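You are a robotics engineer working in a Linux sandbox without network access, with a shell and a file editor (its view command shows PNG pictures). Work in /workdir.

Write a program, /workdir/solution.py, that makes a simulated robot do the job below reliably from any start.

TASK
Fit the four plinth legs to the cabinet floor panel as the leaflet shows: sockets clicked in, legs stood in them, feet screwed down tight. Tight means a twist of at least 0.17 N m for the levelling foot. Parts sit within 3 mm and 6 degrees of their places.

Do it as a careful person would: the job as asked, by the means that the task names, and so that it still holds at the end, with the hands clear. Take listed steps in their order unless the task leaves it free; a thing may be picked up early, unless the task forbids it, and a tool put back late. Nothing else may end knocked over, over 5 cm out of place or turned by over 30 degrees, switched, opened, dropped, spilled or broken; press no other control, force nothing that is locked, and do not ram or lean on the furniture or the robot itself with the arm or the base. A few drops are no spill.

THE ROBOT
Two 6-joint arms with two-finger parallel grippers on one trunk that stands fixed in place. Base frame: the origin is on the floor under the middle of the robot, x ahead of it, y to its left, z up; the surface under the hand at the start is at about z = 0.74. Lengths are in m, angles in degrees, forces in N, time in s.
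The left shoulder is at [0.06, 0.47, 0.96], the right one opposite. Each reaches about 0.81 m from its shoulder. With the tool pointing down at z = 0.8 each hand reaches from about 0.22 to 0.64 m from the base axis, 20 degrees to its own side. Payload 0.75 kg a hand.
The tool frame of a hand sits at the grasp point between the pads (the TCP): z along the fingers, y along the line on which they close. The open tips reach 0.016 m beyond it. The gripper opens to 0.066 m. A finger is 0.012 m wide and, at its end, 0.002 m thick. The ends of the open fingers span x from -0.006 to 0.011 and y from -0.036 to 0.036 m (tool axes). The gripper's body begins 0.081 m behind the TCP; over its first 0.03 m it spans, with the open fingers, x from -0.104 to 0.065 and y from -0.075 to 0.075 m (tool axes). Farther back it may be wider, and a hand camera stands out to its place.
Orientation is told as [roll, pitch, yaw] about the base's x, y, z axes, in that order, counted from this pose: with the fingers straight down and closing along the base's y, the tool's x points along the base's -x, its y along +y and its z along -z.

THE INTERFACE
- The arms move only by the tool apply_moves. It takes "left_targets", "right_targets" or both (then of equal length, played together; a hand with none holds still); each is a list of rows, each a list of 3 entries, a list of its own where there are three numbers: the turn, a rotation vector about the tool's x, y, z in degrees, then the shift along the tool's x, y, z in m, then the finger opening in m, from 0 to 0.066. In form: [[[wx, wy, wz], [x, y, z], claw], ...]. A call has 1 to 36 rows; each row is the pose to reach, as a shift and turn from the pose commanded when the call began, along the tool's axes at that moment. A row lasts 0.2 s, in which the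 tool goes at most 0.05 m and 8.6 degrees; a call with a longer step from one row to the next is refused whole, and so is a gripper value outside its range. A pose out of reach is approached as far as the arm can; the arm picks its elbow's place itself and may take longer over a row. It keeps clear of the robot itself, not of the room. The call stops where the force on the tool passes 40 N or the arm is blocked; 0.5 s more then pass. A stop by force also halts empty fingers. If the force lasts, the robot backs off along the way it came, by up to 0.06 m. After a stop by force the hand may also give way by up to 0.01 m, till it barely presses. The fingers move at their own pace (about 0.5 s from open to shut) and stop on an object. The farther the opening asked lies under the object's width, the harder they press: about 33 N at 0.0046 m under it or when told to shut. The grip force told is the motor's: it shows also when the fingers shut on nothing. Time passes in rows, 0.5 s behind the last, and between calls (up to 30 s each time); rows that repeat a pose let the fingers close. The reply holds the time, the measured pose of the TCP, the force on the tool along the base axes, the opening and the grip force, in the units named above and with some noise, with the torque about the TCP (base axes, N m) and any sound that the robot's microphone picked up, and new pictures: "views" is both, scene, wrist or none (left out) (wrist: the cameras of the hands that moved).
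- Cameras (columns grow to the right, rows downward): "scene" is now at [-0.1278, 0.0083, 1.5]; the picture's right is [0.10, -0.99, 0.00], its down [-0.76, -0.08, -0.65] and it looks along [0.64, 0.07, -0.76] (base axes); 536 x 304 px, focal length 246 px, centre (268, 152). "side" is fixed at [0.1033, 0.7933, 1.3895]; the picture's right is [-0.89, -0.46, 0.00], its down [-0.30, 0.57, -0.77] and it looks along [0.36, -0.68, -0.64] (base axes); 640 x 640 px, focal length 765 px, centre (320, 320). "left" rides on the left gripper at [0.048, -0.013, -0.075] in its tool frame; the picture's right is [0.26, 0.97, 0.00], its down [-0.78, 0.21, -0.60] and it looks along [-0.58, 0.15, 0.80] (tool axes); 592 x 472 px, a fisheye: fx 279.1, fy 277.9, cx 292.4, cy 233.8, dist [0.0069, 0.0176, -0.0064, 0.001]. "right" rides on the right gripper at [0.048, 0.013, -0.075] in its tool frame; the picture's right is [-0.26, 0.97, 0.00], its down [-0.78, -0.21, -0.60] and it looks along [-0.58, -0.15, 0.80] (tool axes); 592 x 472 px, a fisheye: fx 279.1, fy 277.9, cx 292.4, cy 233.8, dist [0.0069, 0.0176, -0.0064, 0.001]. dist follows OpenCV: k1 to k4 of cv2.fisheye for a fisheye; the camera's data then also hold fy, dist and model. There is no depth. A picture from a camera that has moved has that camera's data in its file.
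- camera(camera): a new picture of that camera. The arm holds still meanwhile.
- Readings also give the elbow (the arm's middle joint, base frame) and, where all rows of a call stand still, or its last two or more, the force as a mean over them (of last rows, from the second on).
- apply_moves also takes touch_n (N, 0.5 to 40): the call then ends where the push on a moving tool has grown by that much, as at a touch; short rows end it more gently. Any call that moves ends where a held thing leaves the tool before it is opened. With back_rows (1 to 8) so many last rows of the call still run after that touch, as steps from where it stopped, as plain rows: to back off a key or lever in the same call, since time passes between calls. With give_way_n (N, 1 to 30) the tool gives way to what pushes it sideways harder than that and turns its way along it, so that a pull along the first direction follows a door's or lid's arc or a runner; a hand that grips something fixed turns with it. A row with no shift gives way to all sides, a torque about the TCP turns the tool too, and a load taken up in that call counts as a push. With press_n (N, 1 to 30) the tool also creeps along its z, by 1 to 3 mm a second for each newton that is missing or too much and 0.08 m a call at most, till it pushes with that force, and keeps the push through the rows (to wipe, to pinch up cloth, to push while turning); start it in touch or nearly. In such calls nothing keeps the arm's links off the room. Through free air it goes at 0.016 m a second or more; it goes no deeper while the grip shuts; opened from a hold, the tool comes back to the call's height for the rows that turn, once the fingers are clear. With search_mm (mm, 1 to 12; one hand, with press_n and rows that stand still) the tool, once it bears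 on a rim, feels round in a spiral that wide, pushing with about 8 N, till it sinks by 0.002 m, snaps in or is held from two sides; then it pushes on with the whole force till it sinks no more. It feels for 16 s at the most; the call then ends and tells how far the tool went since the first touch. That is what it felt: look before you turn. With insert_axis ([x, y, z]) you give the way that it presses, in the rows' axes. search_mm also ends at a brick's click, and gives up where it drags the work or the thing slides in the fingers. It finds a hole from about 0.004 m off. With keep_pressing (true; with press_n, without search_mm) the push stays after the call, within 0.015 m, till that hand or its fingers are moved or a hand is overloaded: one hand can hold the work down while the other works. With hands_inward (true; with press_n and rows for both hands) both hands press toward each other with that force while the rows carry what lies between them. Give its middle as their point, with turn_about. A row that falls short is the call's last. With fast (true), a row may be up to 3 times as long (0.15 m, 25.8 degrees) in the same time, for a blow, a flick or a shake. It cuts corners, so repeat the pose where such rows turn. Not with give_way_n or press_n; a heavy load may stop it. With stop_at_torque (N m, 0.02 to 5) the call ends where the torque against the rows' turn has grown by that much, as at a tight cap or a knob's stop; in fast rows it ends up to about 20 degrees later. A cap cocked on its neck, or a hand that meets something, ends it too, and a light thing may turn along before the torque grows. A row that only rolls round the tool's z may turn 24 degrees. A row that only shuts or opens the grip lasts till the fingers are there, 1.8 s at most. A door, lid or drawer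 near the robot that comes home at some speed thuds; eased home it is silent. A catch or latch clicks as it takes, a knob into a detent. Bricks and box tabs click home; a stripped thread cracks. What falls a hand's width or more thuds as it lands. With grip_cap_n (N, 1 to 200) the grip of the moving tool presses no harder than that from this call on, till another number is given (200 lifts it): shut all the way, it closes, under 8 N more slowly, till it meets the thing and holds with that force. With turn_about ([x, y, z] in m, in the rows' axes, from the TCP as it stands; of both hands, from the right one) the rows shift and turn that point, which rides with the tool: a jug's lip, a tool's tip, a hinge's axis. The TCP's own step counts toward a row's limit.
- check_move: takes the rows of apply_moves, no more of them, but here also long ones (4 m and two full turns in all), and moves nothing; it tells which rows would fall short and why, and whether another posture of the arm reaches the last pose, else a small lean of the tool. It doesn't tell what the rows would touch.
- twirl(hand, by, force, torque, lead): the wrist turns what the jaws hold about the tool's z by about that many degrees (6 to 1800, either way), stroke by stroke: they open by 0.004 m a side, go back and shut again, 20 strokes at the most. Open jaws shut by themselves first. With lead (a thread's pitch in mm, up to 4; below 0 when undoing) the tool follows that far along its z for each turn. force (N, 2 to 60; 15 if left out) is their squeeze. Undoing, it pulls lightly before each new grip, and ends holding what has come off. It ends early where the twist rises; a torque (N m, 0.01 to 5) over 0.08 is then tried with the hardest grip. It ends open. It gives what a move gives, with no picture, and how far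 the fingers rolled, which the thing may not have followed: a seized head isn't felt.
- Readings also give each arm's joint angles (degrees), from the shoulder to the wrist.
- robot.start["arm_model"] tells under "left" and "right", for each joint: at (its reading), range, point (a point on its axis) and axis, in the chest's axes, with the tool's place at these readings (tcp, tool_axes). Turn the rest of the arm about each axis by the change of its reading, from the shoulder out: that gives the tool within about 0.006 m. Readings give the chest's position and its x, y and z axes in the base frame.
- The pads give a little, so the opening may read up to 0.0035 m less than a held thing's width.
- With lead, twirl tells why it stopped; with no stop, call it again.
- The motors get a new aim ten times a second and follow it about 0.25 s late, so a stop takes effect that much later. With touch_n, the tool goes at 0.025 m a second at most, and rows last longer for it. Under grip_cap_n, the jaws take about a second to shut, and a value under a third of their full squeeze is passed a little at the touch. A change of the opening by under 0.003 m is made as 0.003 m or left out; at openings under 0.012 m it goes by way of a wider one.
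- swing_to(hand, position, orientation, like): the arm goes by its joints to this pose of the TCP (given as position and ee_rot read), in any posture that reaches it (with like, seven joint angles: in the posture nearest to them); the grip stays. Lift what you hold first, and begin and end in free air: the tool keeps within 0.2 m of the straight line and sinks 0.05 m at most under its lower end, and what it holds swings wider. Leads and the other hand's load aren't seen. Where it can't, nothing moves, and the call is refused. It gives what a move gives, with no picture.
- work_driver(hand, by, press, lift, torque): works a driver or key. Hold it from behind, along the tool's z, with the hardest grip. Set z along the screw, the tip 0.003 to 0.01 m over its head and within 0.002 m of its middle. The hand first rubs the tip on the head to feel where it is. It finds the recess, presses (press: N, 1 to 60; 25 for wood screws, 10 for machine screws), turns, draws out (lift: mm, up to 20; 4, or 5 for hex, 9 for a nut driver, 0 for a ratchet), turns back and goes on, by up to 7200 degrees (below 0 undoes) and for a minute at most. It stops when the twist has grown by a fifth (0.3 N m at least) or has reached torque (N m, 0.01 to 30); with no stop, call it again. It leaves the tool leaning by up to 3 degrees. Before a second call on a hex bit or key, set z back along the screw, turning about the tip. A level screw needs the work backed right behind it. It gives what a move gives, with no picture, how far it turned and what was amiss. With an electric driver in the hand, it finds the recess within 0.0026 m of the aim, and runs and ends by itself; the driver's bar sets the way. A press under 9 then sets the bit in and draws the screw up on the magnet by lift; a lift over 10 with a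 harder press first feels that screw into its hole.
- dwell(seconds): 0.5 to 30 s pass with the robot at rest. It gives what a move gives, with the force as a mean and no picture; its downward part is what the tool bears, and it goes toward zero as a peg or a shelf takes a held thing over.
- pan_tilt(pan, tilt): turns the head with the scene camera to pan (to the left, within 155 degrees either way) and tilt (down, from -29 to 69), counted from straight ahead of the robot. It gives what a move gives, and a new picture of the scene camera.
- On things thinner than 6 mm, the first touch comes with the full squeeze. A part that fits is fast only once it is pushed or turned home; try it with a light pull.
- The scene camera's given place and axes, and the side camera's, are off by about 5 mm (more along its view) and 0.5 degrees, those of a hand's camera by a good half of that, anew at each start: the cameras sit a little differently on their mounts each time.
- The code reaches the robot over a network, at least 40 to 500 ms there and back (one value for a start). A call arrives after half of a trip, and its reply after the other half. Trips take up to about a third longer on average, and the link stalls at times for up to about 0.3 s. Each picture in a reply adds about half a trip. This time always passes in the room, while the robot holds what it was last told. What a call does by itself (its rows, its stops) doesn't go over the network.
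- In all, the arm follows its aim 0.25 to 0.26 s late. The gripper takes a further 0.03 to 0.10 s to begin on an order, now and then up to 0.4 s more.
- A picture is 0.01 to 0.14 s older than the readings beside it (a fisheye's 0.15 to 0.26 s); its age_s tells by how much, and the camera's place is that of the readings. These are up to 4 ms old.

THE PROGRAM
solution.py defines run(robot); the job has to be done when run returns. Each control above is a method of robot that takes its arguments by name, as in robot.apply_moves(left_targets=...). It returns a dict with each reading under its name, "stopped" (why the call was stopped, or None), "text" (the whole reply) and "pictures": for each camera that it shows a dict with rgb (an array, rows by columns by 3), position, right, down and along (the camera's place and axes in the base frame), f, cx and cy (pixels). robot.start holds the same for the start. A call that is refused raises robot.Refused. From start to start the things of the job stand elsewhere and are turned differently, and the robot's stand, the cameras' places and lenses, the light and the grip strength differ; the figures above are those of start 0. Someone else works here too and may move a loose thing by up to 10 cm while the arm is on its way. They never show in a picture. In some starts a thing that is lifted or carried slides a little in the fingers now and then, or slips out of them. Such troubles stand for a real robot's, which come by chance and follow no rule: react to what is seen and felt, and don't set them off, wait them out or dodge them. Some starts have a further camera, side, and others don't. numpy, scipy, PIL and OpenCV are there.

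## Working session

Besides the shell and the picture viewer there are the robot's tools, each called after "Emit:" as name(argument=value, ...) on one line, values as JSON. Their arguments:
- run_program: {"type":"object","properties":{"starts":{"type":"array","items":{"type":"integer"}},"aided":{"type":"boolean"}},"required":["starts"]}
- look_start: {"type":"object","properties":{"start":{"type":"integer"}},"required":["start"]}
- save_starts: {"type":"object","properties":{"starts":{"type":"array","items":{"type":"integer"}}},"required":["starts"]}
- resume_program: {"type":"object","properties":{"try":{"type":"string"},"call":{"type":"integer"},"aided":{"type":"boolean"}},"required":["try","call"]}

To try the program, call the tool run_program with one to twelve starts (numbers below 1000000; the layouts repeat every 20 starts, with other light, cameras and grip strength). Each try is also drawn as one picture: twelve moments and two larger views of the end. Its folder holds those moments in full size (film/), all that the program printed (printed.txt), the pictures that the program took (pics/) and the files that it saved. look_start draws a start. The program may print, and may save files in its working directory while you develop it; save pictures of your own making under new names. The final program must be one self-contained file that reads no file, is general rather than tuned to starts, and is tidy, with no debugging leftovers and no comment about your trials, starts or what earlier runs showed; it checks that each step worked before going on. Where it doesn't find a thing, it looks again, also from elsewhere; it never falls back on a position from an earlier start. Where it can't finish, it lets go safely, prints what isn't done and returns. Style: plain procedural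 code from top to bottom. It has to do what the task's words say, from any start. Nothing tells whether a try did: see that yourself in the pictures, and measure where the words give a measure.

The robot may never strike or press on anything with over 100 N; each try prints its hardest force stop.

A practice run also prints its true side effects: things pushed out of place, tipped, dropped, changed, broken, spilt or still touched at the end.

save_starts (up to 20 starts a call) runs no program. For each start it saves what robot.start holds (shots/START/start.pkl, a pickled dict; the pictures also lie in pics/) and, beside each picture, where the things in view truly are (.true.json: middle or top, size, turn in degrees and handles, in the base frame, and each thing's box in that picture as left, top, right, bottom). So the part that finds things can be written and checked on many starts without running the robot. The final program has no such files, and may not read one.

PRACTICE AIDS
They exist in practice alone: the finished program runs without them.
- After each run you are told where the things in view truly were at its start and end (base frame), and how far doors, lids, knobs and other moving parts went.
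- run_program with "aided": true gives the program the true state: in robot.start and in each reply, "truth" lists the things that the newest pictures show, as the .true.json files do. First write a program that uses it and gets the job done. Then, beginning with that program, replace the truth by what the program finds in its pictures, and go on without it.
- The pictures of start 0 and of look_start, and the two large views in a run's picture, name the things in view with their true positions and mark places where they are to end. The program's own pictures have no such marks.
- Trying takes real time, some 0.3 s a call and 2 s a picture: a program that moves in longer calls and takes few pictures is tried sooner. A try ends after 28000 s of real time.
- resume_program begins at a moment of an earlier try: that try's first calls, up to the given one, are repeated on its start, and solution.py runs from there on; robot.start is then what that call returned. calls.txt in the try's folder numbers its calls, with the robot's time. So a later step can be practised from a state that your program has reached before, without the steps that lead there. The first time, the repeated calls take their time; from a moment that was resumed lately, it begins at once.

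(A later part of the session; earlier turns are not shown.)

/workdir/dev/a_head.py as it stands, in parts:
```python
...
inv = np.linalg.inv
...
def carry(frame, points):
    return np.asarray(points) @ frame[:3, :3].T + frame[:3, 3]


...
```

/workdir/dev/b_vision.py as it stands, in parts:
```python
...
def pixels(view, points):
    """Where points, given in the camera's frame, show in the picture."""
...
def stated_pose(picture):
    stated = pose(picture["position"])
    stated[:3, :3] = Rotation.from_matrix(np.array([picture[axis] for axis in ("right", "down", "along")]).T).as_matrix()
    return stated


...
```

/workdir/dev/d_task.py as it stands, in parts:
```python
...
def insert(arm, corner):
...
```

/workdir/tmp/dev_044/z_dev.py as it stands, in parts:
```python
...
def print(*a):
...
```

Emit:
run_program(starts=[100,101,102,103,104,105,106,107,108,109,110,111], aided=false)

```text
start 100: the program ran to its end; ended at 1629 s after 876 calls; force stops 0; side effects: none; picture: runs/046_start100/film.png
truly, at the start (base frame, m): cabinet floor panel middle [0.529, 0.058, 0.749], turned -81.0 degrees; plinth leg middle [0.558, 0.435, 0.796], turned -107.0 degrees; plinth leg middle [0.542, -0.249, 0.796], turned -77.0 degrees; plinth leg middle [0.534, 0.357, 0.796], turned -107.0 degrees; plinth leg middle [0.56, -0.329, 0.796], turned -77.0 degrees; leg socket middle [0.395, 0.485, 0.776], turned -107.0 degrees; levelling foot middle [0.477, 0.46, 0.764], turned -107.0 degrees; leg socket middle [0.376, -0.287, 0.776], turned -77.0 degrees; levelling foot middle [0.459, -0.268, 0.764], turned -77.0 degrees; leg socket middle [0.371, 0.407, 0.776], turned -107.0 degrees; levelling foot middle [0.452, 0.382, 0.764], turned -107.0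 degrees; leg socket middle [0.394, -0.367, 0.776], turned -77.0 degrees; levelling foot middle [0.477, -0.348, 0.764], turned -77.0 degrees; parts rack middle [0.464, 0.421, 0.754], turned -107.0 degrees
truly, at the end (base frame, m): cabinet floor panel middle [0.525, 0.022, 0.749], turned -103.0 degrees; plinth leg middle [0.481, 0.191, 0.816], turned -103.0 degrees; plinth leg middle [0.568, -0.148, 0.816], turned -44.0 degrees; plinth leg middle [0.641, 0.154, 0.816], turned -103.0 degrees; plinth leg middle [0.409, -0.109, 0.816], turned -44.0 degrees; leg socket middle [0.641, 0.153, 0.767], turned -103.0 degrees; levelling foot middle [0.481, 0.191, 0.865], turned -103.0 degrees; leg socket middle [0.409, -0.11, 0.767], turned -104.0 degrees; levelling foot middle [0.568, -0.148, 0.865], turned -73.0 degrees; leg socket middle [0.481, 0.192, 0.767], turned -103.0 degrees; levelling foot middle [0.641, 0.154, 0.865], turned -103.0 degrees; leg socket middle [0.569, -0.148, 0.767], turned -104.0 degrees; levelling foot middle [0.409, -0.109, 0.865], turned -73.0 degrees; parts rack middle [0.456, 0.423, 0.754], turned -107.0 degrees; parts rack middle [0.458, -0.314, 0.754], turned -77.0 degrees
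Done: four sockets are clicked in, four legs stand in them and four feet are tight.

start 101: the program ran to its end; ended at 1727 s after 834 calls; force stops 0; side effects: none; picture: runs/046_start101/film.png
truly, at the start (base frame, m): cabinet floor panel middle [0.505, 0.046, 0.749], turned -81.0 degrees; plinth leg middle [0.596, 0.421, 0.796], turned -113.0 degrees; plinth leg middle [0.667, -0.264, 0.796], turned -78.0 degrees; plinth leg middle [0.564, 0.346, 0.796], turned -113.0 degrees; plinth leg middle [0.684, -0.344, 0.796], turned -78.0 degrees; leg socket middle [0.44, 0.488, 0.776], turned -113.0 degrees; levelling foot middle [0.518, 0.454, 0.764], turned -113.0 degrees; leg socket middle [0.501, -0.3, 0.776], turned -78.0 degrees; levelling foot middle [0.584, -0.282, 0.764], turned -78.0 degrees; leg socket middle [0.408, 0.413, 0.776], turned -113.0 degrees; levelling foot middle [0.486, 0.379, 0.764], turned -113.0 degrees; leg socket middle [0.518, -0.38, 0.776], turned -78.0 degrees; levelling foot middle [0.601, -0.362, 0.764], turned -78.0 degrees; parts rack middle [0.502, 0.417, 0.754], turned -113.0 degrees
truly, at the end (base frame, m): cabinet floor panel middle [0.502, 0.035, 0.749], turned -105.0 degrees; plinth leg middle [0.463, 0.206, 0.816], turned -105.0 degrees; plinth leg middle [0.539, -0.136, 0.816], turned -106.0 degrees; plinth leg middle [0.621, 0.163, 0.816], turned -105.0 degrees; plinth leg middle [0.381, -0.092, 0.816], turned -106.0 degrees; leg socket middle [0.622, 0.163, 0.767], turned -105.0 degrees; levelling foot middle [0.463, 0.206, 0.865], turned -105.0 degrees; leg socket middle [0.381, -0.092, 0.767], turned -106.0 degrees; levelling foot middle [0.539, -0.136, 0.865], turned -75.0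 degrees; leg socket middle [0.463, 0.207, 0.767], turned -105.0 degrees; levelling foot middle [0.621, 0.163, 0.865], turned -105.0 degrees; leg socket middle [0.54, -0.136, 0.767], turned -106.0 degrees; levelling foot middle [0.381, -0.092, 0.865], turned -76.0 degrees; parts rack middle [0.495, 0.417, 0.754], turned -113.0 degrees
Done: four sockets are clicked in, four legs stand in them and four feet are tight.

start 102: the program ran to its end; ended at 1659 s after 820 calls; force stops 0; side effects: none; picture: runs/046_start102/film.png
truly, at the start (base frame, m): cabinet floor panel middle [0.506, 0.053, 0.749], turned -92.0 degrees; plinth leg middle [0.631, 0.46, 0.796], turned -82.0 degrees; plinth leg middle [0.564, -0.33, 0.796], turned -115.0 degrees; plinth leg middle [0.643, 0.379, 0.796], turned -82.0 degrees; plinth leg middle [0.53, -0.404, 0.796], turned -115.0 degrees; leg socket middle [0.463, 0.436, 0.776], turned -82.0 degrees; levelling foot middle [0.547, 0.448, 0.764], turned -82.0 degrees; leg socket middle [0.41, -0.259, 0.776], turned -115.0 degrees; levelling foot middle [0.487, -0.294, 0.764], turned -115.0 degrees; leg socket middle [0.475, 0.354, 0.776], turned -82.0 degrees; levelling foot middle [0.559, 0.367, 0.764], turned -82.0 degrees; leg socket middle [0.375, -0.333, 0.776], turned -115.0 degrees; levelling foot middle [0.453, -0.369, 0.764], turned -115.0 degrees; parts rack middle [0.553, 0.407, 0.754], turned -82.0 degrees
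truly, at the end (base frame, m): cabinet floor panel middle [0.499, 0.04, 0.749], turned -106.0 degrees; plinth leg middle [0.462, 0.211, 0.816], turned -105.0 degrees; plinth leg middle [0.536, -0.131, 0.816], turned -106.0 degrees; plinth leg middle [0.619, 0.168, 0.816], turned -105.0 degrees; plinth leg middle [0.379, -0.087, 0.816], turned -106.0 degrees; leg socket middle [0.62, 0.167, 0.767], turned -105.0 degrees; levelling foot middle [0.462, 0.211, 0.865], turned -75.0 degrees; leg socket middle [0.379, -0.087, 0.767], turned -106.0 degrees; levelling foot middle [0.536, -0.131, 0.865], turned -106.0 degrees; leg socket middle [0.462, 0.211, 0.767], turned -105.0 degrees; levelling foot middle [0.619, 0.168, 0.865], turned -75.0 degrees; leg socket middle [0.537, -0.131, 0.767], turned -106.0 degrees; levelling foot middle [0.379, -0.087, 0.865], turned -106.0 degrees; parts rack middle [0.465, -0.335, 0.754], turned -114.0 degrees; parts rack middle [0.55, 0.409, 0.754], turned -82.0 degrees
Done: four sockets are clicked in, four legs stand in them and four feet are tight.

start 103: the program ran to its end; ended at 1590 s after 856 calls; force stops 0; side effects: none; picture: runs/046_start103/film.png
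truly, at the start (base frame, m): cabinet floor panel middle [0.463, 0.045, 0.749], turned -94.0 degrees; plinth leg middle [0.553, 0.471, 0.796], turned -78.0 degrees; plinth leg middle [0.59, -0.283, 0.796], turned -83.0 degrees; plinth leg middle [0.569, 0.391, 0.796], turned -78.0 degrees; plinth leg middle [0.6, -0.364, 0.796], turned -83.0 degrees; leg socket middle [0.386, 0.436, 0.776], turned -78.0 degrees; levelling foot middle [0.469, 0.453, 0.764], turned -78.0 degrees; leg socket middle [0.421, -0.303, 0.776], turned -83.0 degrees; levelling foot middle [0.506, -0.293, 0.764], turned -83.0 degrees; leg socket middle [0.403, 0.355, 0.776], turned -78.0 degrees; levelling foot middle [0.486, 0.373, 0.764], turned -78.0 degrees; leg socket middle [0.431, -0.384, 0.776], turned -83.0 degrees; levelling foot middle [0.515, -0.374, 0.764], turned -83.0 degrees; parts rack middle [0.478, 0.413, 0.754], turned -78.0 degrees
truly, at the end (base frame, m): cabinet floor panel middle [0.463, 0.044, 0.749], turned -105.0 degrees; plinth leg middle [0.425, 0.215, 0.816], turned -45.0 degrees; plinth leg middle [0.5, -0.127, 0.816], turned -106.0 degrees; plinth leg middle [0.583, 0.172, 0.816], turned -46.0 degrees; plinth leg middle [0.343, -0.083, 0.816], turned -106.0 degrees; leg socket middle [0.584, 0.172, 0.767], turned -106.0 degrees; levelling foot middle [0.425, 0.215, 0.865], turned -76.0 degrees; leg socket middle [0.343, -0.083, 0.767], turned -106.0 degrees; levelling foot middle [0.5, -0.127, 0.865], turned -75.0 degrees; leg socket middle [0.426, 0.215, 0.767], turned -105.0 degrees; levelling foot middle [0.583, 0.172, 0.865], turned -75.0 degrees; leg socket middle [0.501, -0.127, 0.767], turned -106.0 degrees; levelling foot middle [0.343, -0.083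, 0.865], turned -73.0 degrees; parts rack middle [0.469, 0.414, 0.754], turned -78.0 degrees; parts rack middle [0.506, -0.335, 0.754], turned -83.0 degrees
Done: four sockets are clicked in, four legs stand in them and four feet are tight.

start 104: the program ran to its end; ended at 1694 s after 856 calls; force stops 0; side effects: none; picture: runs/046_start104/film.png
truly, at the start (base frame, m): cabinet floor panel middle [0.481, 0.043, 0.749], turned -95.0 degrees; plinth leg middle [0.649, 0.417, 0.796], turned -90.0 degrees; plinth leg middle [0.564, -0.28, 0.796], turned -92.0 degrees; plinth leg middle [0.649, 0.335, 0.796], turned -90.0 degrees; plinth leg middle [0.562, -0.362, 0.796], turned -92.0 degrees; leg socket middle [0.479, 0.418, 0.776], turned -90.0 degrees; levelling foot middle [0.564, 0.417, 0.764], turned -90.0 degrees; leg socket middle [0.394, -0.275, 0.776], turned -92.0 degrees; levelling foot middle [0.479, -0.277, 0.764], turned -92.0 degrees; leg socket middle [0.479, 0.336, 0.776], turned -90.0 degrees; levelling foot middle [0.564, 0.335, 0.764], turned -90.0 degrees; leg socket middle [0.392, -0.357, 0.776], turned -92.0 degrees; levelling foot middle [0.477, -0.359, 0.764], turned -92.0 degrees; parts rack middle [0.564, 0.376, 0.754], turned -90.0 degrees; parts rack middle [0.478, -0.318, 0.754], turned -92.0 degrees
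truly, at the end (base frame, m): cabinet floor panel middle [0.484, 0.041, 0.749], turned -104.0 degrees; plinth leg middle [0.44, 0.211, 0.816], turned -103.0 degrees; plinth leg middle [0.526, -0.129, 0.816], turned -103.0 degrees; plinth leg middle [0.6, 0.172, 0.816], turned -104.0 degrees; plinth leg middle [0.367, -0.09, 0.816], turned -104.0 degrees; leg socket middle [0.6, 0.172, 0.767], turned -104.0 degrees; levelling foot middle [0.44, 0.211, 0.865], turned -103.0 degrees; leg socket middle [0.367, -0.09, 0.767], turned -104.0 degrees; levelling foot middle [0.526, -0.129, 0.865], turned -103.0 degrees; leg socket middle [0.441, 0.211, 0.767], turned -103.0 degrees; levelling foot middle [0.6, 0.172, 0.865], turned -103.0 degrees; leg socket middle [0.526, -0.129, 0.767], turned -103.0 degrees; levelling foot middle [0.367, -0.09, 0.865], turned -104.0 degrees; parts rack middle [0.467, -0.322, 0.754], turned -91.0 degrees; parts rack middle [0.554, 0.377, 0.754], turned -90.0 degrees
Done: four sockets are clicked in, four legs stand in them and four feet are tight.

start 105: the program ran to its end; ended at 1494 s after 821 calls; force stops 0; side effects: none; picture: runs/046_start105/film.png
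truly, at the start (base frame, m): cabinet floor panel middle [0.5, 0.036, 0.749], turned -96.0 degrees; plinth leg middle [0.538, 0.437, 0.796], turned -113.0 degrees; plinth leg middle [0.519, -0.289, 0.796], turned -94.0 degrees; plinth leg middle [0.506, 0.362, 0.796], turned -113.0 degrees; plinth leg middle [0.513, -0.371, 0.796], turned -94.0 degrees; leg socket middle [0.381, 0.504, 0.776], turned -113.0 degrees; levelling foot middle [0.46, 0.471, 0.764], turned -113.0 degrees; leg socket middle [0.349, -0.278, 0.776], turned -94.0 degrees; levelling foot middle [0.434, -0.283, 0.764], turned -94.0 degrees; leg socket middle [0.349, 0.429, 0.776], turned -113.0 degrees; levelling foot middle [0.428, 0.395, 0.764], turned -113.0 degrees; leg socket middle [0.344, -0.359, 0.776], turned -94.0 degrees; levelling foot middle [0.428, -0.365, 0.764], turned -94.0 degrees; parts rack middle [0.444, 0.433, 0.754], turned -113.0 degrees; parts rack middle [0.431, -0.324, 0.754], turned -94.0 degrees
truly, at the end (base frame, m): cabinet floor panel middle [0.5, 0.034, 0.749], turned -104.0 degrees; plinth leg middle [0.457, 0.203, 0.816], turned -103.0 degrees; plinth leg middle [0.542, -0.136, 0.816], turned -104.0 degrees; plinth leg middle [0.616, 0.165, 0.816], turned -103.0 degrees; plinth leg middle [0.383, -0.097, 0.816], turned -104.0 degrees; leg socket middle [0.616, 0.165, 0.767], turned -103.0 degrees; levelling foot middle [0.457, 0.203, 0.865], turned -104.0 degrees; leg socket middle [0.383, -0.097, 0.767], turned -104.0 degrees; levelling foot middle [0.542, -0.136, 0.865], turned -104.0 degrees; leg socket middle [0.457, 0.204, 0.767], turned -104.0 degrees; levelling foot middle [0.616, 0.165, 0.865], turned -105.0 degrees; leg socket middle [0.542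, -0.137, 0.767], turned -104.0 degrees; levelling foot middle [0.383, -0.097, 0.865], turned -104.0 degrees; parts rack middle [0.44, 0.434, 0.754], turned -112.0 degrees; parts rack middle [0.425, -0.328, 0.754], turned -93.0 degrees
Done: four sockets are clicked in, four legs stand in them and four feet are tight.

start 106: the program ran to its end; ended at 243 s after 138 calls; force stops 0; side effects: none; picture: runs/046_start106/film.png
truly, at the start (base frame, m): cabinet floor panel middle [0.468, 0.055, 0.749], turned -101.0 degrees; plinth leg middle [0.656, 0.478, 0.796], turned -83.0 degrees; plinth leg middle [0.499, -0.283, 0.796], turned -88.0 degrees; plinth leg middle [0.666, 0.396, 0.796], turned -83.0 degrees; plinth leg middle [0.501, -0.365, 0.796], turned -88.0 degrees; leg socket middle [0.487, 0.457, 0.776], turned -83.0 degrees; levelling foot middle [0.572, 0.468, 0.764], turned -83.0 degrees; leg socket middle [0.329, -0.289, 0.776], turned -88.0 degrees; levelling foot middle [0.414, -0.286, 0.764], turned -88.0 degrees; leg socket middle [0.497, 0.376, 0.776], turned -83.0 degrees; levelling foot middle [0.582, 0.386, 0.764], turned -83.0 degrees; leg socket middle [0.331, -0.371, 0.776], turned -88.0 degrees; levelling foot middle [0.416, -0.368, 0.764], turned -88.0 degrees; parts rack middle [0.577, 0.427, 0.754], turned -83.0 degrees
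truly, at the end (base frame, m): cabinet floor panel middle [0.469, 0.054, 0.749], turned -101.0 degrees; plinth leg middle [0.656, 0.478, 0.796], turned -83.0 degrees; plinth leg middle [0.498, -0.283, 0.796], turned -88.0 degrees; plinth leg middle [0.666, 0.396, 0.796], turned -83.0 degrees; plinth leg middle [0.501, -0.365, 0.796], turned -88.0 degrees; leg socket middle [0.487, 0.457, 0.776], turned -83.0 degrees; levelling foot middle [0.572, 0.468, 0.764], turned -83.0 degrees; leg socket middle [0.39, -0.089, 0.777], turned -102.0 degrees; levelling foot middle [0.413, -0.287, 0.764], turned -88.0 degrees; leg socket middle [0.417, 0.222, 0.767], turned -101.0 degrees; levelling foot middle [0.582, 0.386, 0.764], turned -83.0 degrees; leg socket middle [0.332, -0.372, 0.776], turned -88.0 degrees; levelling foot middle [0.416, -0.369, 0.764], turned -88.0 degrees; parts rack middle [0.415, -0.328, 0.754], turned -88.0 degrees; parts rack middle [0.577, 0.427, 0.754], turned -83.0 degrees
Stopped: no socket could be taken from the rack. Not done: near right socket, far left socket, far right socket, far left leg, far right leg, near left leg, near right leg, far left foot, far right foot, near left foot, near right foot.

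start 107: the program ran to its end; ended at 1710 s after 884 calls; force stops 1, the hardest at 40 N; side effects: none; picture: runs/046_start107/film.png
truly, at the start (base frame, m): cabinet floor panel middle [0.53, 0.029, 0.749], turned -92.0 degrees; plinth leg middle [0.67, 0.441, 0.796], turned -104.0 degrees; plinth leg middle [0.568, -0.282, 0.796], turned -92.0 degrees; plinth leg middle [0.65, 0.361, 0.796], turned -104.0 degrees; plinth leg middle [0.565, -0.364, 0.796], turned -92.0 degrees; leg socket middle [0.504, 0.481, 0.776], turned -104.0 degrees; levelling foot middle [0.587, 0.461, 0.764], turned -104.0 degrees; leg socket middle [0.398, -0.276, 0.776], turned -92.0 degrees; levelling foot middle [0.483, -0.279, 0.764], turned -92.0 degrees; leg socket middle [0.485, 0.401, 0.776], turned -104.0 degrees; levelling foot middle [0.567, 0.381, 0.764], turned -104.0 degrees; leg socket middle [0.395, -0.358, 0.776], turned -92.0 degrees; levelling foot middle [0.48, -0.361, 0.764], turned -92.0 degrees; parts rack middle [0.482, -0.32, 0.754], turned -92.0 degrees; parts rack middle [0.577, 0.421, 0.754], turned -104.0 degrees
truly, at the end (base frame, m): cabinet floor panel middle [0.524, 0.021, 0.749], turned -108.0 degrees; plinth leg middle [0.492, 0.193, 0.816], turned -107.0 degrees; plinth leg middle [0.555, -0.152, 0.816], turned -108.0 degrees; plinth leg middle [0.649, 0.144, 0.816], turned -107.0 degrees; plinth leg middle [0.399, -0.103, 0.816], turned -107.0 degrees; leg socket middle [0.649, 0.144, 0.767], turned -107.0 degrees; levelling foot middle [0.492, 0.193, 0.865], turned -107.0 degrees; leg socket middle [0.399, -0.103, 0.767], turned -108.0 degrees; levelling foot middle [0.555, -0.152, 0.865], turned -106.0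 degrees; leg socket middle [0.493, 0.193, 0.767], turned -108.0 degrees; levelling foot middle [0.649, 0.144, 0.865], turned -107.0 degrees; leg socket middle [0.556, -0.152, 0.767], turned -108.0 degrees; levelling foot middle [0.399, -0.103, 0.865], turned -107.0 degrees; parts rack middle [0.478, -0.321, 0.754], turned -92.0 degrees; parts rack middle [0.567, 0.423, 0.754], turned -104.0 degrees
Done: four sockets are clicked in, four legs stand in them and four feet are tight.

start 108: the program ran to its end; ended at 1513 s after 826 calls; force stops 0; side effects: none; picture: runs/046_start108/film.png
truly, at the start (base frame, m): cabinet floor panel middle [0.48, 0.042, 0.749], turned -98.0 degrees; plinth leg middle [0.557, 0.419, 0.796], turned -109.0 degrees; plinth leg middle [0.64, -0.289, 0.796], turned -91.0 degrees; plinth leg middle [0.53, 0.342, 0.796], turned -109.0 degrees; plinth leg middle [0.638, -0.371, 0.796], turned -91.0 degrees; leg socket middle [0.397, 0.475, 0.776], turned -109.0 degrees; levelling foot middle [0.477, 0.447, 0.764], turned -109.0 degrees; leg socket middle [0.47, -0.285, 0.776], turned -91.0 degrees; levelling foot middle [0.555, -0.287, 0.764], turned -91.0 degrees; leg socket middle [0.37, 0.398, 0.776], turned -109.0 degrees; levelling foot middle [0.45, 0.37, 0.764], turned -109.0 degrees; leg socket middle [0.468, -0.367, 0.776], turned -91.0 degrees; levelling foot middle [0.553, -0.369, 0.764], turned -91.0 degrees; parts rack middle [0.463, 0.408, 0.754], turned -109.0 degrees; parts rack middle [0.554, -0.328, 0.754], turned -91.0 degrees
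truly, at the end (base frame, m): cabinet floor panel middle [0.478, 0.033, 0.749], turned -104.0 degrees; plinth leg middle [0.435, 0.203, 0.816], turned -104.0 degrees; plinth leg middle [0.52, -0.137, 0.816], turned -104.0 degrees; plinth leg middle [0.594, 0.164, 0.816], turned -104.0 degrees; plinth leg middle [0.361, -0.097, 0.816], turned -104.0 degrees; leg socket middle [0.595, 0.164, 0.767], turned -104.0 degrees; levelling foot middle [0.435, 0.203, 0.865], turned -104.0 degrees; leg socket middle [0.361, -0.097, 0.767], turned -104.0 degrees; levelling foot middle [0.52, -0.137, 0.865], turned -104.0 degrees; leg socket middle [0.435, 0.204, 0.767], turned -104.0 degrees; levelling foot middle [0.594, 0.164, 0.865], turned -104.0 degrees; leg socket middle [0.52, -0.137, 0.767], turned -104.0 degrees; levelling foot middle [0.361, -0.097, 0.865], turned -76.0 degrees; parts rack middle [0.455, 0.411, 0.754], turned -109.0 degrees; parts rack middle [0.543, -0.331, 0.754], turned -91.0 degrees
Done: four sockets are clicked in, four legs stand in them and four feet are tight.

start 109: the program ran to its end; ended at 1514 s after 814 calls; force stops 0; side effects: none; picture: runs/046_start109/film.png
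truly, at the start (base frame, m): cabinet floor panel middle [0.472, 0.041, 0.749], turned -89.0 degrees; plinth leg middle [0.609, 0.445, 0.796], turned -85.0 degrees; plinth leg middle [0.5, -0.29, 0.796], turned -94.0 degrees; plinth leg middle [0.617, 0.363, 0.796], turned -85.0 degrees; plinth leg middle [0.494, -0.372, 0.796], turned -94.0 degrees; leg socket middle [0.44, 0.43, 0.776], turned -85.0 degrees; levelling foot middle [0.525, 0.437, 0.764], turned -85.0 degrees; leg socket middle [0.33, -0.278, 0.776], turned -94.0 degrees; levelling foot middle [0.415, -0.284, 0.764], turned -94.0 degrees; leg socket middle [0.447, 0.348, 0.776], turned -85.0 degrees; levelling foot middle [0.532, 0.356, 0.764], turned -85.0 degrees; leg socket middle [0.325, -0.36, 0.776], turned -94.0 degrees; levelling foot middle [0.409, -0.366, 0.764], turned -94.0 degrees; parts rack middle [0.528, 0.397, 0.754], turned -85.0 degrees; parts rack middle [0.412, -0.325, 0.754], turned -94.0 degrees
truly, at the end (base frame, m): cabinet floor panel middle [0.475, 0.04, 0.749], turned -106.0 degrees; plinth leg middle [0.439, 0.211, 0.816], turned -106.0 degrees; plinth leg middle [0.511, -0.132, 0.816], turned -106.0 degrees; plinth leg middle [0.597, 0.166, 0.816], turned -106.0 degrees; plinth leg middle [0.354, -0.086, 0.816], turned -106.0 degrees; leg socket middle [0.597, 0.166, 0.767], turned -106.0 degrees; levelling foot middle [0.439, 0.211, 0.865], turned -76.0 degrees; leg socket middle [0.354, -0.086, 0.767], turned -106.0 degrees; levelling foot middle [0.511, -0.132, 0.865], turned -106.0 degrees; leg socket middle [0.44, 0.212, 0.767], turned -106.0 degrees; levelling foot middle [0.597, 0.166, 0.865], turned -76.0 degrees; leg socket middle [0.511, -0.132, 0.767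], turned -106.0 degrees; levelling foot middle [0.354, -0.086, 0.865], turned -106.0 degrees; parts rack middle [0.405, -0.328, 0.754], turned -94.0 degrees; parts rack middle [0.521, 0.398, 0.754], turned -85.0 degrees
Done: four sockets are clicked in, four legs stand in them and four feet are tight.

start 110: the program ran to its end; ended at 1798 s after 833 calls; force stops 0; side effects: none; picture: runs/046_start110/film.png
truly, at the start (base frame, m): cabinet floor panel middle [0.467, 0.057, 0.749], turned -92.0 degrees; plinth leg middle [0.635, 0.458, 0.796], turned -80.0 degrees; plinth leg middle [0.499, -0.267, 0.796], turned -87.0 degrees; plinth leg middle [0.649, 0.377, 0.796], turned -80.0 degrees; plinth leg middle [0.503, -0.349, 0.796], turned -87.0 degrees; leg socket middle [0.468, 0.428, 0.776], turned -80.0 degrees; levelling foot middle [0.552, 0.443, 0.764], turned -80.0 degrees; leg socket middle [0.329, -0.277, 0.776], turned -87.0 degrees; levelling foot middle [0.414, -0.272, 0.764], turned -87.0 degrees; leg socket middle [0.482, 0.348, 0.776], turned -80.0 degrees; levelling foot middle [0.566, 0.362, 0.764], turned -80.0 degrees; leg socket middle [0.334, -0.359, 0.776], turned -87.0 degrees; levelling foot middle [0.418, -0.354, 0.764], turned -87.0 degrees; parts rack middle [0.559, 0.403, 0.754], turned -80.0 degrees; parts rack middle [0.416, -0.313, 0.754], turned -87.0 degrees
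truly, at the end (base frame, m): cabinet floor panel middle [0.46, 0.044, 0.749], turned -104.0 degrees; plinth leg middle [0.419, 0.214, 0.816], turned -44.0 degrees; plinth leg middle [0.501, -0.127, 0.816], turned -104.0 degrees; plinth leg middle [0.578, 0.174, 0.816], turned -44.0 degrees; plinth leg middle [0.342, -0.085, 0.816], turned -105.0 degrees; leg socket middle [0.578, 0.173, 0.767], turned -104.0 degrees; levelling foot middle [0.419, 0.214, 0.865], turned -74.0 degrees; leg socket middle [0.342, -0.086, 0.767], turned -105.0 degrees; levelling foot middle [0.501, -0.127, 0.865], turned -74.0 degrees; leg socket middle [0.42, 0.214, 0.767], turned -104.0 degrees; levelling foot middle [0.578, 0.174, 0.865], turned -74.0 degrees; leg socket middle [0.501, -0.127, 0.767], turned -104.0 degrees; levelling foot middle [0.342, -0.085, 0.865], turned -75.0 degrees; parts rack middle [0.408, -0.317, 0.754], turned -86.0 degrees; parts rack middle [0.549, 0.403, 0.754], turned -80.0 degrees
Done: four sockets are clicked in, four legs stand in them and four feet are tight.

start 111: the program ran to its end; ended at 1512 s after 847 calls; force stops 0; side effects: none; picture: runs/046_start111/film.png
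truly, at the start (base frame, m): cabinet floor panel middle [0.526, 0.059, 0.749], turned -95.0 degrees; plinth leg middle [0.544, 0.439, 0.796], turned -86.0 degrees; plinth leg middle [0.608, -0.267, 0.796], turned -90.0 degrees; plinth leg middle [0.549, 0.357, 0.796], turned -86.0 degrees; plinth leg middle [0.609, -0.349, 0.796], turned -90.0 degrees; leg socket middle [0.374, 0.428, 0.776], turned -86.0 degrees; levelling foot middle [0.459, 0.433, 0.764], turned -86.0 degrees; leg socket middle [0.438, -0.268, 0.776], turned -90.0 degrees; levelling foot middle [0.523, -0.268, 0.764], turned -90.0 degrees; leg socket middle [0.379, 0.346, 0.776], turned -86.0 degrees; levelling foot middle [0.464, 0.352, 0.764], turned -86.0 degrees; leg socket middle [0.439, -0.35, 0.776], turned -90.0 degrees; levelling foot middle [0.524, -0.35, 0.764], turned -90.0 degrees; parts rack middle [0.461, 0.393, 0.754], turned -86.0 degrees; parts rack middle [0.524, -0.309, 0.754], turned -90.0 degrees
truly, at the end (base frame, m): cabinet floor panel middle [0.516, 0.019, 0.749], turned -104.0 degrees; plinth leg middle [0.474, 0.189, 0.816], turned -104.0 degrees; plinth leg middle [0.557, -0.152, 0.816], turned -104.0 degrees; plinth leg middle [0.633, 0.149, 0.816], turned -104.0 degrees; plinth leg middle [0.398, -0.111, 0.816], turned -104.0 degrees; leg socket middle [0.633, 0.149, 0.767], turned -104.0 degrees; levelling foot middle [0.474, 0.189, 0.865], turned -75.0 degrees; leg socket middle [0.398, -0.111, 0.767], turned -104.0 degrees; levelling foot middle [0.557, -0.152, 0.865], turned -74.0 degrees; leg socket middle [0.474, 0.189, 0.767], turned -104.0 degrees; levelling foot middle [0.633, 0.149, 0.865], turned -74.0 degrees; leg socket middle [0.557, -0.152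, 0.767], turned -104.0 degrees; levelling foot middle [0.398, -0.111, 0.865], turned -75.0 degrees; parts rack middle [0.456, 0.394, 0.754], turned -86.0 degrees; parts rack middle [0.517, -0.31, 0.754], turned -89.0 degrees
Done: four sockets are clicked in, four legs stand in them and four feet are tight.
```

```bash
cd /workdir && tail -42 runs/046_start106/trace.txt | cut -c1-240; python3 dev/ev.py 046 | grep -v "moved panel\|held leg" | cut -c1-200
```

```text
  69 L  held socket [-0.0 0.0 0.0] [0.0 -0.0 -0.0] 43 1.00 1 35.70 
  69 L  find panel <463.7 52.1 yaw -10.8> 138 1.00 1 trim [-0.1 -0.0 -0.3] 
  76 L   at <0.5 -0.4 10.9 yaw -0.1 lean 0.2>
  77 L    move 8 [0.0 0.0 0.0] [7, [0.034, -0.002, 0.999]] -> [414.0 219.2 790.2] [-0.1 -1.9 -10.9] F [-0.3 0.8 0.9] g 35.70 
  77 L   gap -5.50 <0.0 -0.1 5.5 yaw -0.1 lean 0.1>
  78 L    move 10 [0.0 0.0 0.0] [10, [0.034, -0.002, 0.999], 4] -> [414.1 218.4 785.1] [0.1 -2.3 -11.1] F [1.9 1.1 8.4] g 35.70 the left tool went since the first touch: [-0.0002, -0.0004, -0.0001]
  78 L   gap -10.62 <0.5 -0.7 0.4 yaw -0.3 lean 0.4>
  79 L    move 10 [0.0 0.0 0.0] [20, [0.034, -0.002, 0.999]] -> [414.5 218.9 784.1] [-0.1 -2.8 -10.8] F [-3.9 5.3 19.0] g 35.70 heard: snap
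  80 L    move 10 [0.0 0.0 0.0] [5, [0.034, -0.002, 0.999]] -> [414.4 218.9 784.2] [-0.1 -2.8 -10.8] F [-1.2 3.3 11.2] g 35.70 
  85 L  find panel <463.8 52.2 yaw -10.9> 242 0.99 1 trim [0.0 -0.0 -0.0] 
  85 L  seated socket <0.3 0.1 -0.7 yaw 0.2 lean 0.3> 61 0.95 
  91 R  search rack <408.0 -322.0 yaw 2.8>
  91 R  find rack <409.4 -319.1 yaw 2.3> 467 0.99 1 trim [0.2 -0.1 0.4] 
  94 R  find rack <409.6 -319.6 yaw 2.3> 447 0.99 1 trim [0.1 -0.1 -0.0] 
  94 R  part socket <0.6 0.1 0.0 yaw -0.2> 65 0.98 
  96 R  part socket <0.1 -0.1 0.0 yaw 0.2> 62 0.94 
  96 R take socket 1 (-1, -1) [0.0 -0.0 0.0]
  99 R  grasped [-0.4 1.7 0.2] [-0.4 0.0 -0.1] 35.90
 105 R    move 4 [6.1 4.9 91.2]  -> [393.9 -78.2 833.7] [-0.1 -0.5 -11.0] F [1.4 0.5 0.7] g 0.00 heard: thud | stopped in row 4 (right hand): the held thing left the tool
 105 R DROPPED socket <393.9 -78.2 833.7 yaw -11.0 lean 179.4>
 113 R  search rack <412.6 -319.6 yaw 2.3>
 113 R  find rack <408.7 -320.3 yaw 2.6> 415 0.87 2 trim [0.2 0.1 0.5] 
 116 R  find rack <409.1 -320.6 yaw 2.6> 384 0.85 2 trim [0.2 0.0 0.2] 
 116 R  part socket <-2.1 1.6 0.0 yaw 1.8> 0 0.00 FAILED
 116 R take socket 1 (-1, -1) [0.0 -0.0 0.0]
 119 R  search rack <409.1 -320.6 yaw 2.6>
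 119 R  find rack <409.0 -320.2 yaw 2.6> 421 0.88 2 trim [0.2 0.0 0.5] 
 122 R  find rack <408.9 -320.2 yaw 2.6> 388 0.85 2 trim [0.2 0.0 0.2] 
 122 R  part socket <-1.9 1.2 0.0 yaw 5.0> 0 0.00 FAILED
 122 R take socket 1 (-1, -1) [0.0 -0.0 0.0]
 125 R  search rack <408.9 -320.2 yaw 2.6>
 125 R  find rack <408.8 -320.2 yaw 2.6> 421 0.88 2 trim [0.2 0.0 0.5] 
 128 R  find rack <409.2 -320.7 yaw 2.7> 384 0.85 2 trim [0.1 0.0 0.3] 
 128 R  part socket <-1.6 1.3 0.0 yaw 2.6> 0 0.00 FAILED
 128 R take socket 1 (-1, -1) [0.0 -0.0 0.0]
 131 R  search rack <409.2 -320.7 yaw 2.7>
 131 R  find rack <408.9 -320.2 yaw 2.6> 423 0.88 2 trim [0.2 0.1 0.6] 
 134 R  find rack <409.2 -321.0 yaw 2.6> 382 0.84 2 trim [0.1 0.0 0.3] 
 134 R  part socket <-1.8 1.4 0.0 yaw 3.1> 0 0.00 FAILED
 134 R take socket 1 (-1, -1) [0.0 -0.0 0.0]
Stopped: no socket could be taken from the rack. Not done: near right socket, far left socket, far right socket, far left leg, far right leg, near left leg, near right leg, far left foot, far right foot, near left foot, near right foot.
 134 - STOPPED
== 046_start100 ['Done: four sockets are clicked in, four legs stand in them and four feet are tight.']
 302 L    move 10 [0.0 0.0 0.0] [10, [0.34, -0.001, 0.94], 4] -> [537.4 174.5 871.5] [-0.0 -21.7 4.4] F [-3.1 1.1 7.3] g 32.40 the left tool went since the first touch: [0.0011, -0.0014, -0.0007]
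== 046_start101 ['Done: four sockets are clicked in, four legs stand in them and four feet are tight.']
== 046_start102 ['Done: four sockets are clicked in, four legs stand in them and four feet are tight.']
 407 R    move 10 [0.0 0.0 0.0] [10, [0.339, -0.001, 0.941], 4] -> [294.2 -56.4 848.8] [-0.7 -21.2 -1.1] F [2.5 -5.7 10.8] g 32.30 the right tool went since the first touch: [-0.003, -0.0013, 0.0001]
 729 R  held foot [0.2 -0.1 2.7] [-0.1 0.1 -4.2] 53 1.00 1 49.60 
== 046_start103 ['Done: four sockets are clicked in, four legs stand in them and four feet are tight.']
== 046_start104 ['Done: four sockets are clicked in, four legs stand in them and four feet are tight.']
 555 R    move 10 [0.0 0.0 0.0] [10, [-0.003, 0.0, 1.0], 4] -> [468.9 -107.2 907.0] [1.1 -1.2 2.5] F [3.4 1.3 9.0] g 50.20 the right tool went since the first touch: [0.0004, -0.0015, -0.0002]
== 046_start105 ['Done: four sockets are clicked in, four legs stand in them and four feet are tight.']
== 046_start106 ['Stopped: no socket could be taken from the rack. Not done: near right socket, far left socket, far right socket, far left leg, far right leg, near left leg, near right leg, far left 
     heard 105 thud
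  65 L  held socket [0.1 0.1 3.3] [0.2 1.9 0.1] 43 1.00 1 35.70 
  78 L    move 10 [0.0 0.0 0.0] [10, [0.034, -0.002, 0.999], 4] -> [414.1 218.4 785.1] [0.1 -2.3 -11.1] F [1.9 1.1 8.4] g 35.70 the left tool went since the first touch: [-0.0002, -0.0004, -0.0001]
 105 R    move 4 [6.1 4.9 91.2]  -> [393.9 -78.2 833.7] [-0.1 -0.5 -11.0] F [1.4 0.5 0.7] g 0.00 heard: thud | stopped in row 4 (right hand): the held thing left the tool
 116 R  part socket <-2.1 1.6 0.0 yaw 1.8> 0 0.00 FAILED
 122 R  part socket <-1.9 1.2 0.0 yaw 5.0> 0 0.00 FAILED
 128 R  part socket <-1.6 1.3 0.0 yaw 2.6> 0 0.00 FAILED
 134 R  part socket <-1.8 1.4 0.0 yaw 3.1> 0 0.00 FAILED
== 046_start107 ['Done: four sockets are clicked in, four legs stand in them and four feet are tight.']
 857 L    move 4 [-16.0 6.2 4.1]  -> [352.8 86.5 764.6] [-0.0 -0.2 -16.3] F [0.4 -1.2 -0.2] g 64.60 stopped in row 4 (left hand): the force on the tool passed its limit at 40 N (the readings are from 
== 046_start108 ['Done: four sockets are clicked in, four legs stand in them and four feet are tight.']
== 046_start109 ['Done: four sockets are clicked in, four legs stand in them and four feet are tight.']
== 046_start110 ['Done: four sockets are clicked in, four legs stand in them and four feet are tight.']
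== 046_start111 ['Done: four sockets are clicked in, four legs stand in them and four feet are tight.']
 412 R    move 10 [0.0 0.0 0.0] [10, [0.336, -0.004, 0.942], 4] -> [292.7 -83.5 848.6] [1.5 -20.1 3.1] F [-1.1 -0.4 4.3] g 32.50 the right tool went since the first touch: [0.0003, -0.0005, 0.0]
```

View /workdir/runs/046_start106/film.png

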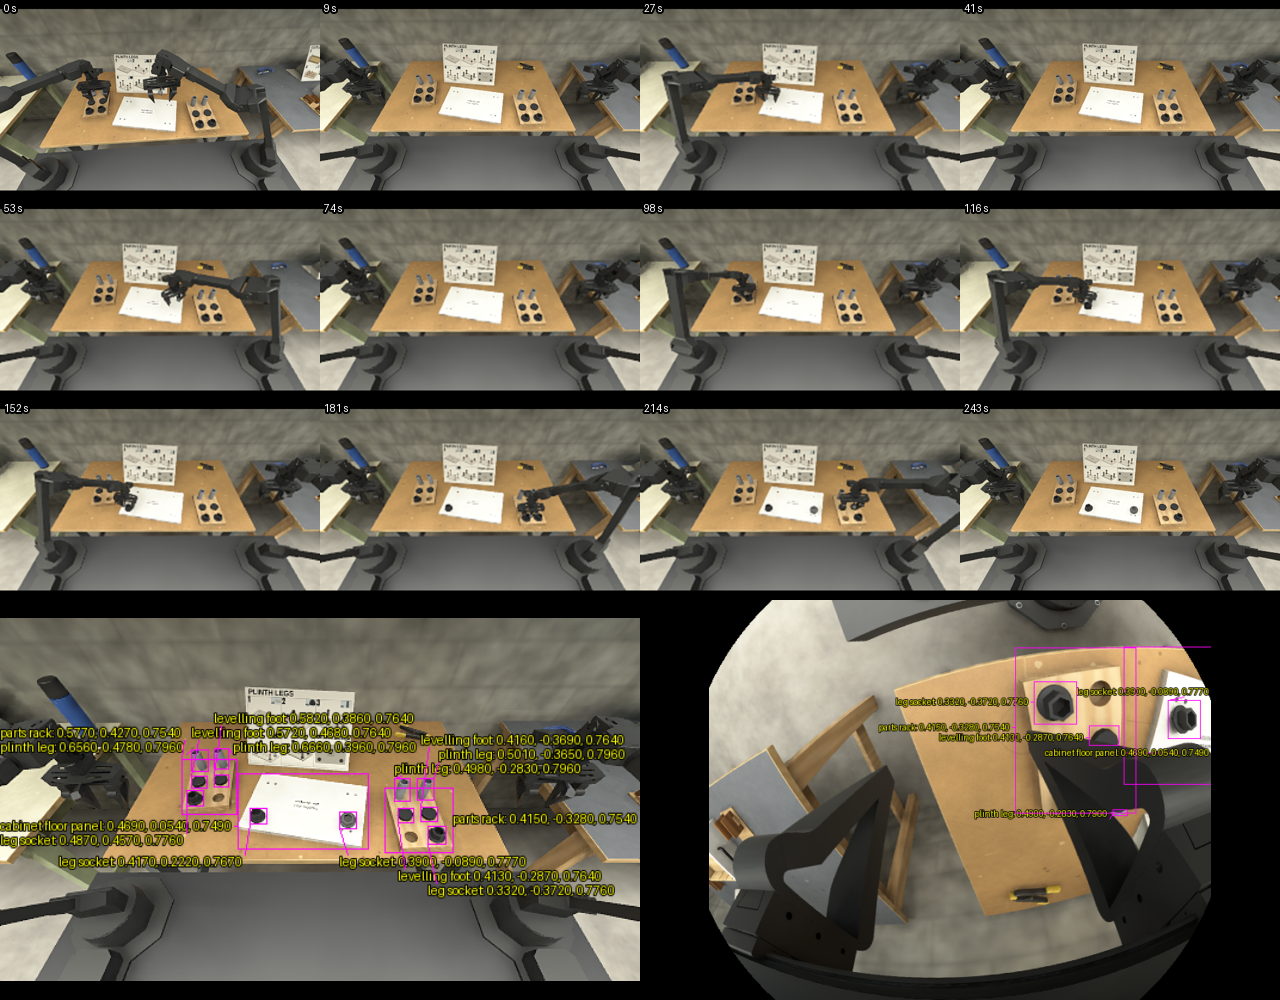

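```bash
cd /workdir && cp -r dev tmp/dev_046 && grep -l "DROPPED\|left the tool" runs/*/trace.txt | head -20; python3 - <<'EOF'
import pickle,glob,numpy as np
np.set_printoptions(precision=3,suppress=True)
for f in sorted(glob.glob('runs/045_start*/data.pkl')):
    for i,e in enumerate(pickle.load(open(f,'rb'))):
        if e['truth']:
            t=e['truth'][0]
            print(f[5:17],i,e['kind'],e['hand'][0],t['centre'],t['yaw'],t['tilt'],t.get('size'),len(e['views']))
print(t)
EOF
grep -h -m1 -o "'text': .\{0,700\}" runs/045_start0/trace.txt | head -1
```

```text
runs/012_start13/trace.txt
runs/033_start35/trace.txt
runs/037_start59/trace.txt
runs/038_start66/trace.txt
runs/046_start106/trace.txt
045_start0/d 1 socket r [0.631, -0.216, 0.764] 60.0 111 [0.056, 0.056, 0.039] 2
045_start0/d 2 leg l [0.712, 0.342, 0.757] -9.0 90 [0.034, 0.034, 0.105] 2
045_start0/d 3 leg r [0.506, -0.178, 0.792] -77.0 0 [0.034, 0.034, 0.105] 2
045_start0/d 5 foot r [0.546, -0.234, 0.786] -46.0 180 [0.052, 0.052, 0.037] 2
045_start12/ 1 socket r [0.328, -0.202, 0.764] 30.0 111 [0.056, 0.056, 0.039] 2
045_start12/ 2 leg l [0.607, 0.237, 0.757] 41.0 90 [0.034, 0.034, 0.105] 2
045_start12/ 3 leg r [0.529, -0.308, 0.785] -41.0 90 [0.034, 0.034, 0.105] 2
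045_start12/ 4 foot l [0.696, 0.146, 0.758] -64.0 55 [0.052, 0.052, 0.037] 2
045_start12/ 5 foot r [0.559, -0.15, 0.777] -64.0 0 [0.052, 0.052, 0.037] 2
045_start14/ 0 socket l [0.459, 0.296, 0.759] -80.0 24 [0.056, 0.056, 0.039] 2
045_start14/ 1 socket r [0.499, -0.178, 0.759] 87.0 180 [0.056, 0.056, 0.039] 2
045_start14/ 4 foot l [0.378, 0.383, 0.786] -92.0 180 [0.052, 0.052, 0.037] 2
045_start14/ 5 foot r [0.625, -0.125, 0.777] -29.0 180 [0.052, 0.052, 0.037] 2
045_start3/d 2 leg l [0.537, 0.267, 0.757] 86.0 90 [0.034, 0.034, 0.105] 2
045_start3/d 3 leg r [0.84, -0.238, 0.757] -21.0 90 [0.034, 0.034, 0.105] 0
045_start3/d 4 foot l [0.501, 0.309, 0.759] 93.0 180 [0.052, 0.052, 0.037] 2
045_start5/d 0 socket l [0.48, 0.303, 0.762] -7.0 173 [0.056, 0.056, 0.039] 2
045_start5/d 1 socket r [-0.297, -0.647, 0.024] 135.0 111 [0.056, 0.056, 0.039] 0
045_start5/d 3 leg r [0.47, -0.14, 0.775] 14.0 90 [0.034, 0.034, 0.105] 2
045_start5/d 4 foot l [0.595, 0.379, 0.759] -133.0 0 [0.052, 0.052, 0.037] 2
045_start9/d 2 leg l [0.58, 0.385, 0.785] -108.0 90 [0.034, 0.034, 0.105] 2
045_start9/d 3 leg r [0.53, -0.186, 0.757] -88.0 90 [0.034, 0.034, 0.105] 2
045_start9/d 4 foot l [0.463, 0.281, 0.759] 49.0 180 [0.052, 0.052, 0.037] 2
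{'name': 'levelling foot', 'centre': [0.463, 0.281, 0.759], 'size': [0.052, 0.052, 0.037], 'yaw': 49.0, 'tilt': 180, 'foot_top_z': [0.74, 0.777]}
'text': 'left hand would fall short: row 3 (row 3: joint 5 at its end (1 is at the shoulder); short by 0.149 m and 64.0 degrees; no clear posture reaches the last pose from here)', 'left hand would fall short': 'row 3 (row 3: joint 5 at its end (1 is at the shoulder); short by 0.149 m and 64.0 degrees; no clear posture reaches the last pose from here)', 'truth': [{'name': 'cabinet floor panel', 'centre': [0.529, 0.057, 0.749], 'size': [0.42, 0.265, 0.018], 'yaw': -81.0, 'tilt': 0, 'foot_top_z': [0.74, 0.758]}, {'name': 'plinth leg', 'centre': [0.558, 0.435, 0.796], 'size': [0.034, 0.034, 0.105], 'yaw': -107.0, 'tilt': 0, 'foot_top_z': [0.744, 0.849]}, {'name': 'plinth leg', 'centre': [0.542, -0.249,
```

```bash
cd /workdir && for r in 012_start13 033_start35 037_start59 038_start66; do echo == $r; grep -B3 -A4 -m1 "DROPPED\|left the tool" runs/$r/trace.txt | cut -c1-200; done; ls runs | wc -l; cat > tmp/v_drops.py <<'EOF'
import pickle,glob,numpy as np,cv2,sys
sys.path.insert(0,'/workdir')
tiles=[]
for f in sorted(glob.glob('runs/045_start*/data.pkl')):
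    for i,e in enumerate(pickle.load(open(f,'rb'))):
        if e['views']:
            t=e['truth'][0]; v=e['views'][0]; p=v['picture']
            import solution as S
            cam=S.stated_pose(p); px=S.pixels(p,S.carry(S.inv(cam),np.array([t['centre']])))[0]
            x,y=int(px[0]),int(px[1])
            im=np.pad(p['rgb'],((100,100),(100,100),(0,0)))[y+30:y+170,x+30:x+170]
            im=cv2.resize(im,(210,210),interpolation=cv2.INTER_CUBIC).copy()
            cv2.putText(im,f[14:16].strip('/')+':'+str(i),(2,14),0,0.5,(255,255,0),1)
            tiles.append(im)
while len(tiles)%7: tiles.append(tiles[0]*0)
cv2.imwrite('tmp/m.png',np.vstack([np.hstack(tiles[i:i+7]) for i in range(0,len(tiles),7)])[...,::-1])
EOF
python3 tmp/v_drops.py
```

```text
== 012_start13
 663 L   at <0.8 0.2 21.3 yaw 0.3 lean 0.3>
 664 L    move 8 [0.0 0.0 0.0] [7, [-0.009, 0.003, 1.0]] -> [347.2 183.8 895.8] [-0.5 0.2 11.2] F [-0.6 -0.2 11.5] g 49.90 
 664 L   gap -13.57 <0.7 0.3 8.4 yaw 0.1 lean 0.4>
 665 L    move 6 [0.0 0.0 0.0] [1, [-0.009, 0.003, 1.0]] -> [346.6 183.9 899.7] [-0.3 0.2 10.8] F [0.1 -0.6 -1.0] g 38.70 heard: thud, thud, thud | stopped in row 6 (left hand): the held thing left th
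 674 L  find panel <429.0 26.0 yaw -9.1> 126 0.65 2 trim [-0.0 -0.1 -0.1] FAILED
Not done: the foot is not home 674 11
== 033_start35
  94 R  part socket <0.8 -0.3 0.0 yaw -0.3> 63 0.95 
  94 R take socket 1 (-1, -1) [0.0 -0.0 0.0]
  97 R  grasped [-0.5 1.4 0.5] [-0.1 0.1 -0.4] 35.90
  99 R    move 2 [-2.9 0.8 -23.1]  -> [397.3 -284.6 816.1] [-0.6 0.6 -7.7] F [0.4 0.3 -0.9] g 0.00 stopped in row 2 (right hand): the held thing left the tool
Not done: a part slipped out of the fingers 99 1
== 037_start59
 217 R  part socket <1.9 0.0 0.0 yaw -0.3> 65 0.98 
 219 R  part socket <-0.2 -0.2 0.0 yaw 0.2> 61 0.95 
 219 R take socket -1 (1, -1) [0.0 -0.0 0.0]
 225 R    move 4 [0.0 0.0 0.0]  -> [461.5 -348.8 791.0] [0.1 0.7 -14.1] F [-0.5 0.3 -0.5] g 36.10 stopped in row 4 (right hand): the held thing left the tool
 226 R  grasped [3.9 -1.0 0.9] [0.2 -0.6 0.1] 36.10
 233 R  held socket [-0.8 -0.2 -1.0] [-0.1 -0.1 0.9] 39 1.00 1 36.10 
 233 R  find panel <422.2 70.3 yaw -15.9> 62 1.00 1 trim [0.0 -0.1 -0.4] 
 238 R  held socket [-0.0 0.0 0.0] [0.1 -0.0 0.1] 39 1.00 1 36.10 
== 038_start66
 446 L  part foot <0.1 0.2 0.0 yaw -0.1> 70 1.00 
 446 L take foot -1 (1, 1) [-0.0 -0.0 -15.0]
 449 L  grasped [1.4 -0.8 1.3] [-0.0 -0.0 0.4] 49.90
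 453 L    move 5 [-2.2 1.2 -139.3]  -> [573.1 385.9 978.2] [-0.2 -0.4 -7.9] F [-1.1 0.2 -1.1] g 0.00 heard: thud | stopped in row 5 (left hand): the held thing left the tool
 453 L DROPPED foot <573.1 385.9 978.2 yaw -7.9 lean 179.6>
 460 L  search rack <566.6 424.2 yaw 6.9> 0.71 1.00
 460 L  find rack <568.7 422.3 yaw 6.7> 166 0.70 2 trim [-0.4 -0.1 0.3] FAILED
 462 L  search rack <566.6 424.2 yaw 6.9> 0.69 0.91
141
```

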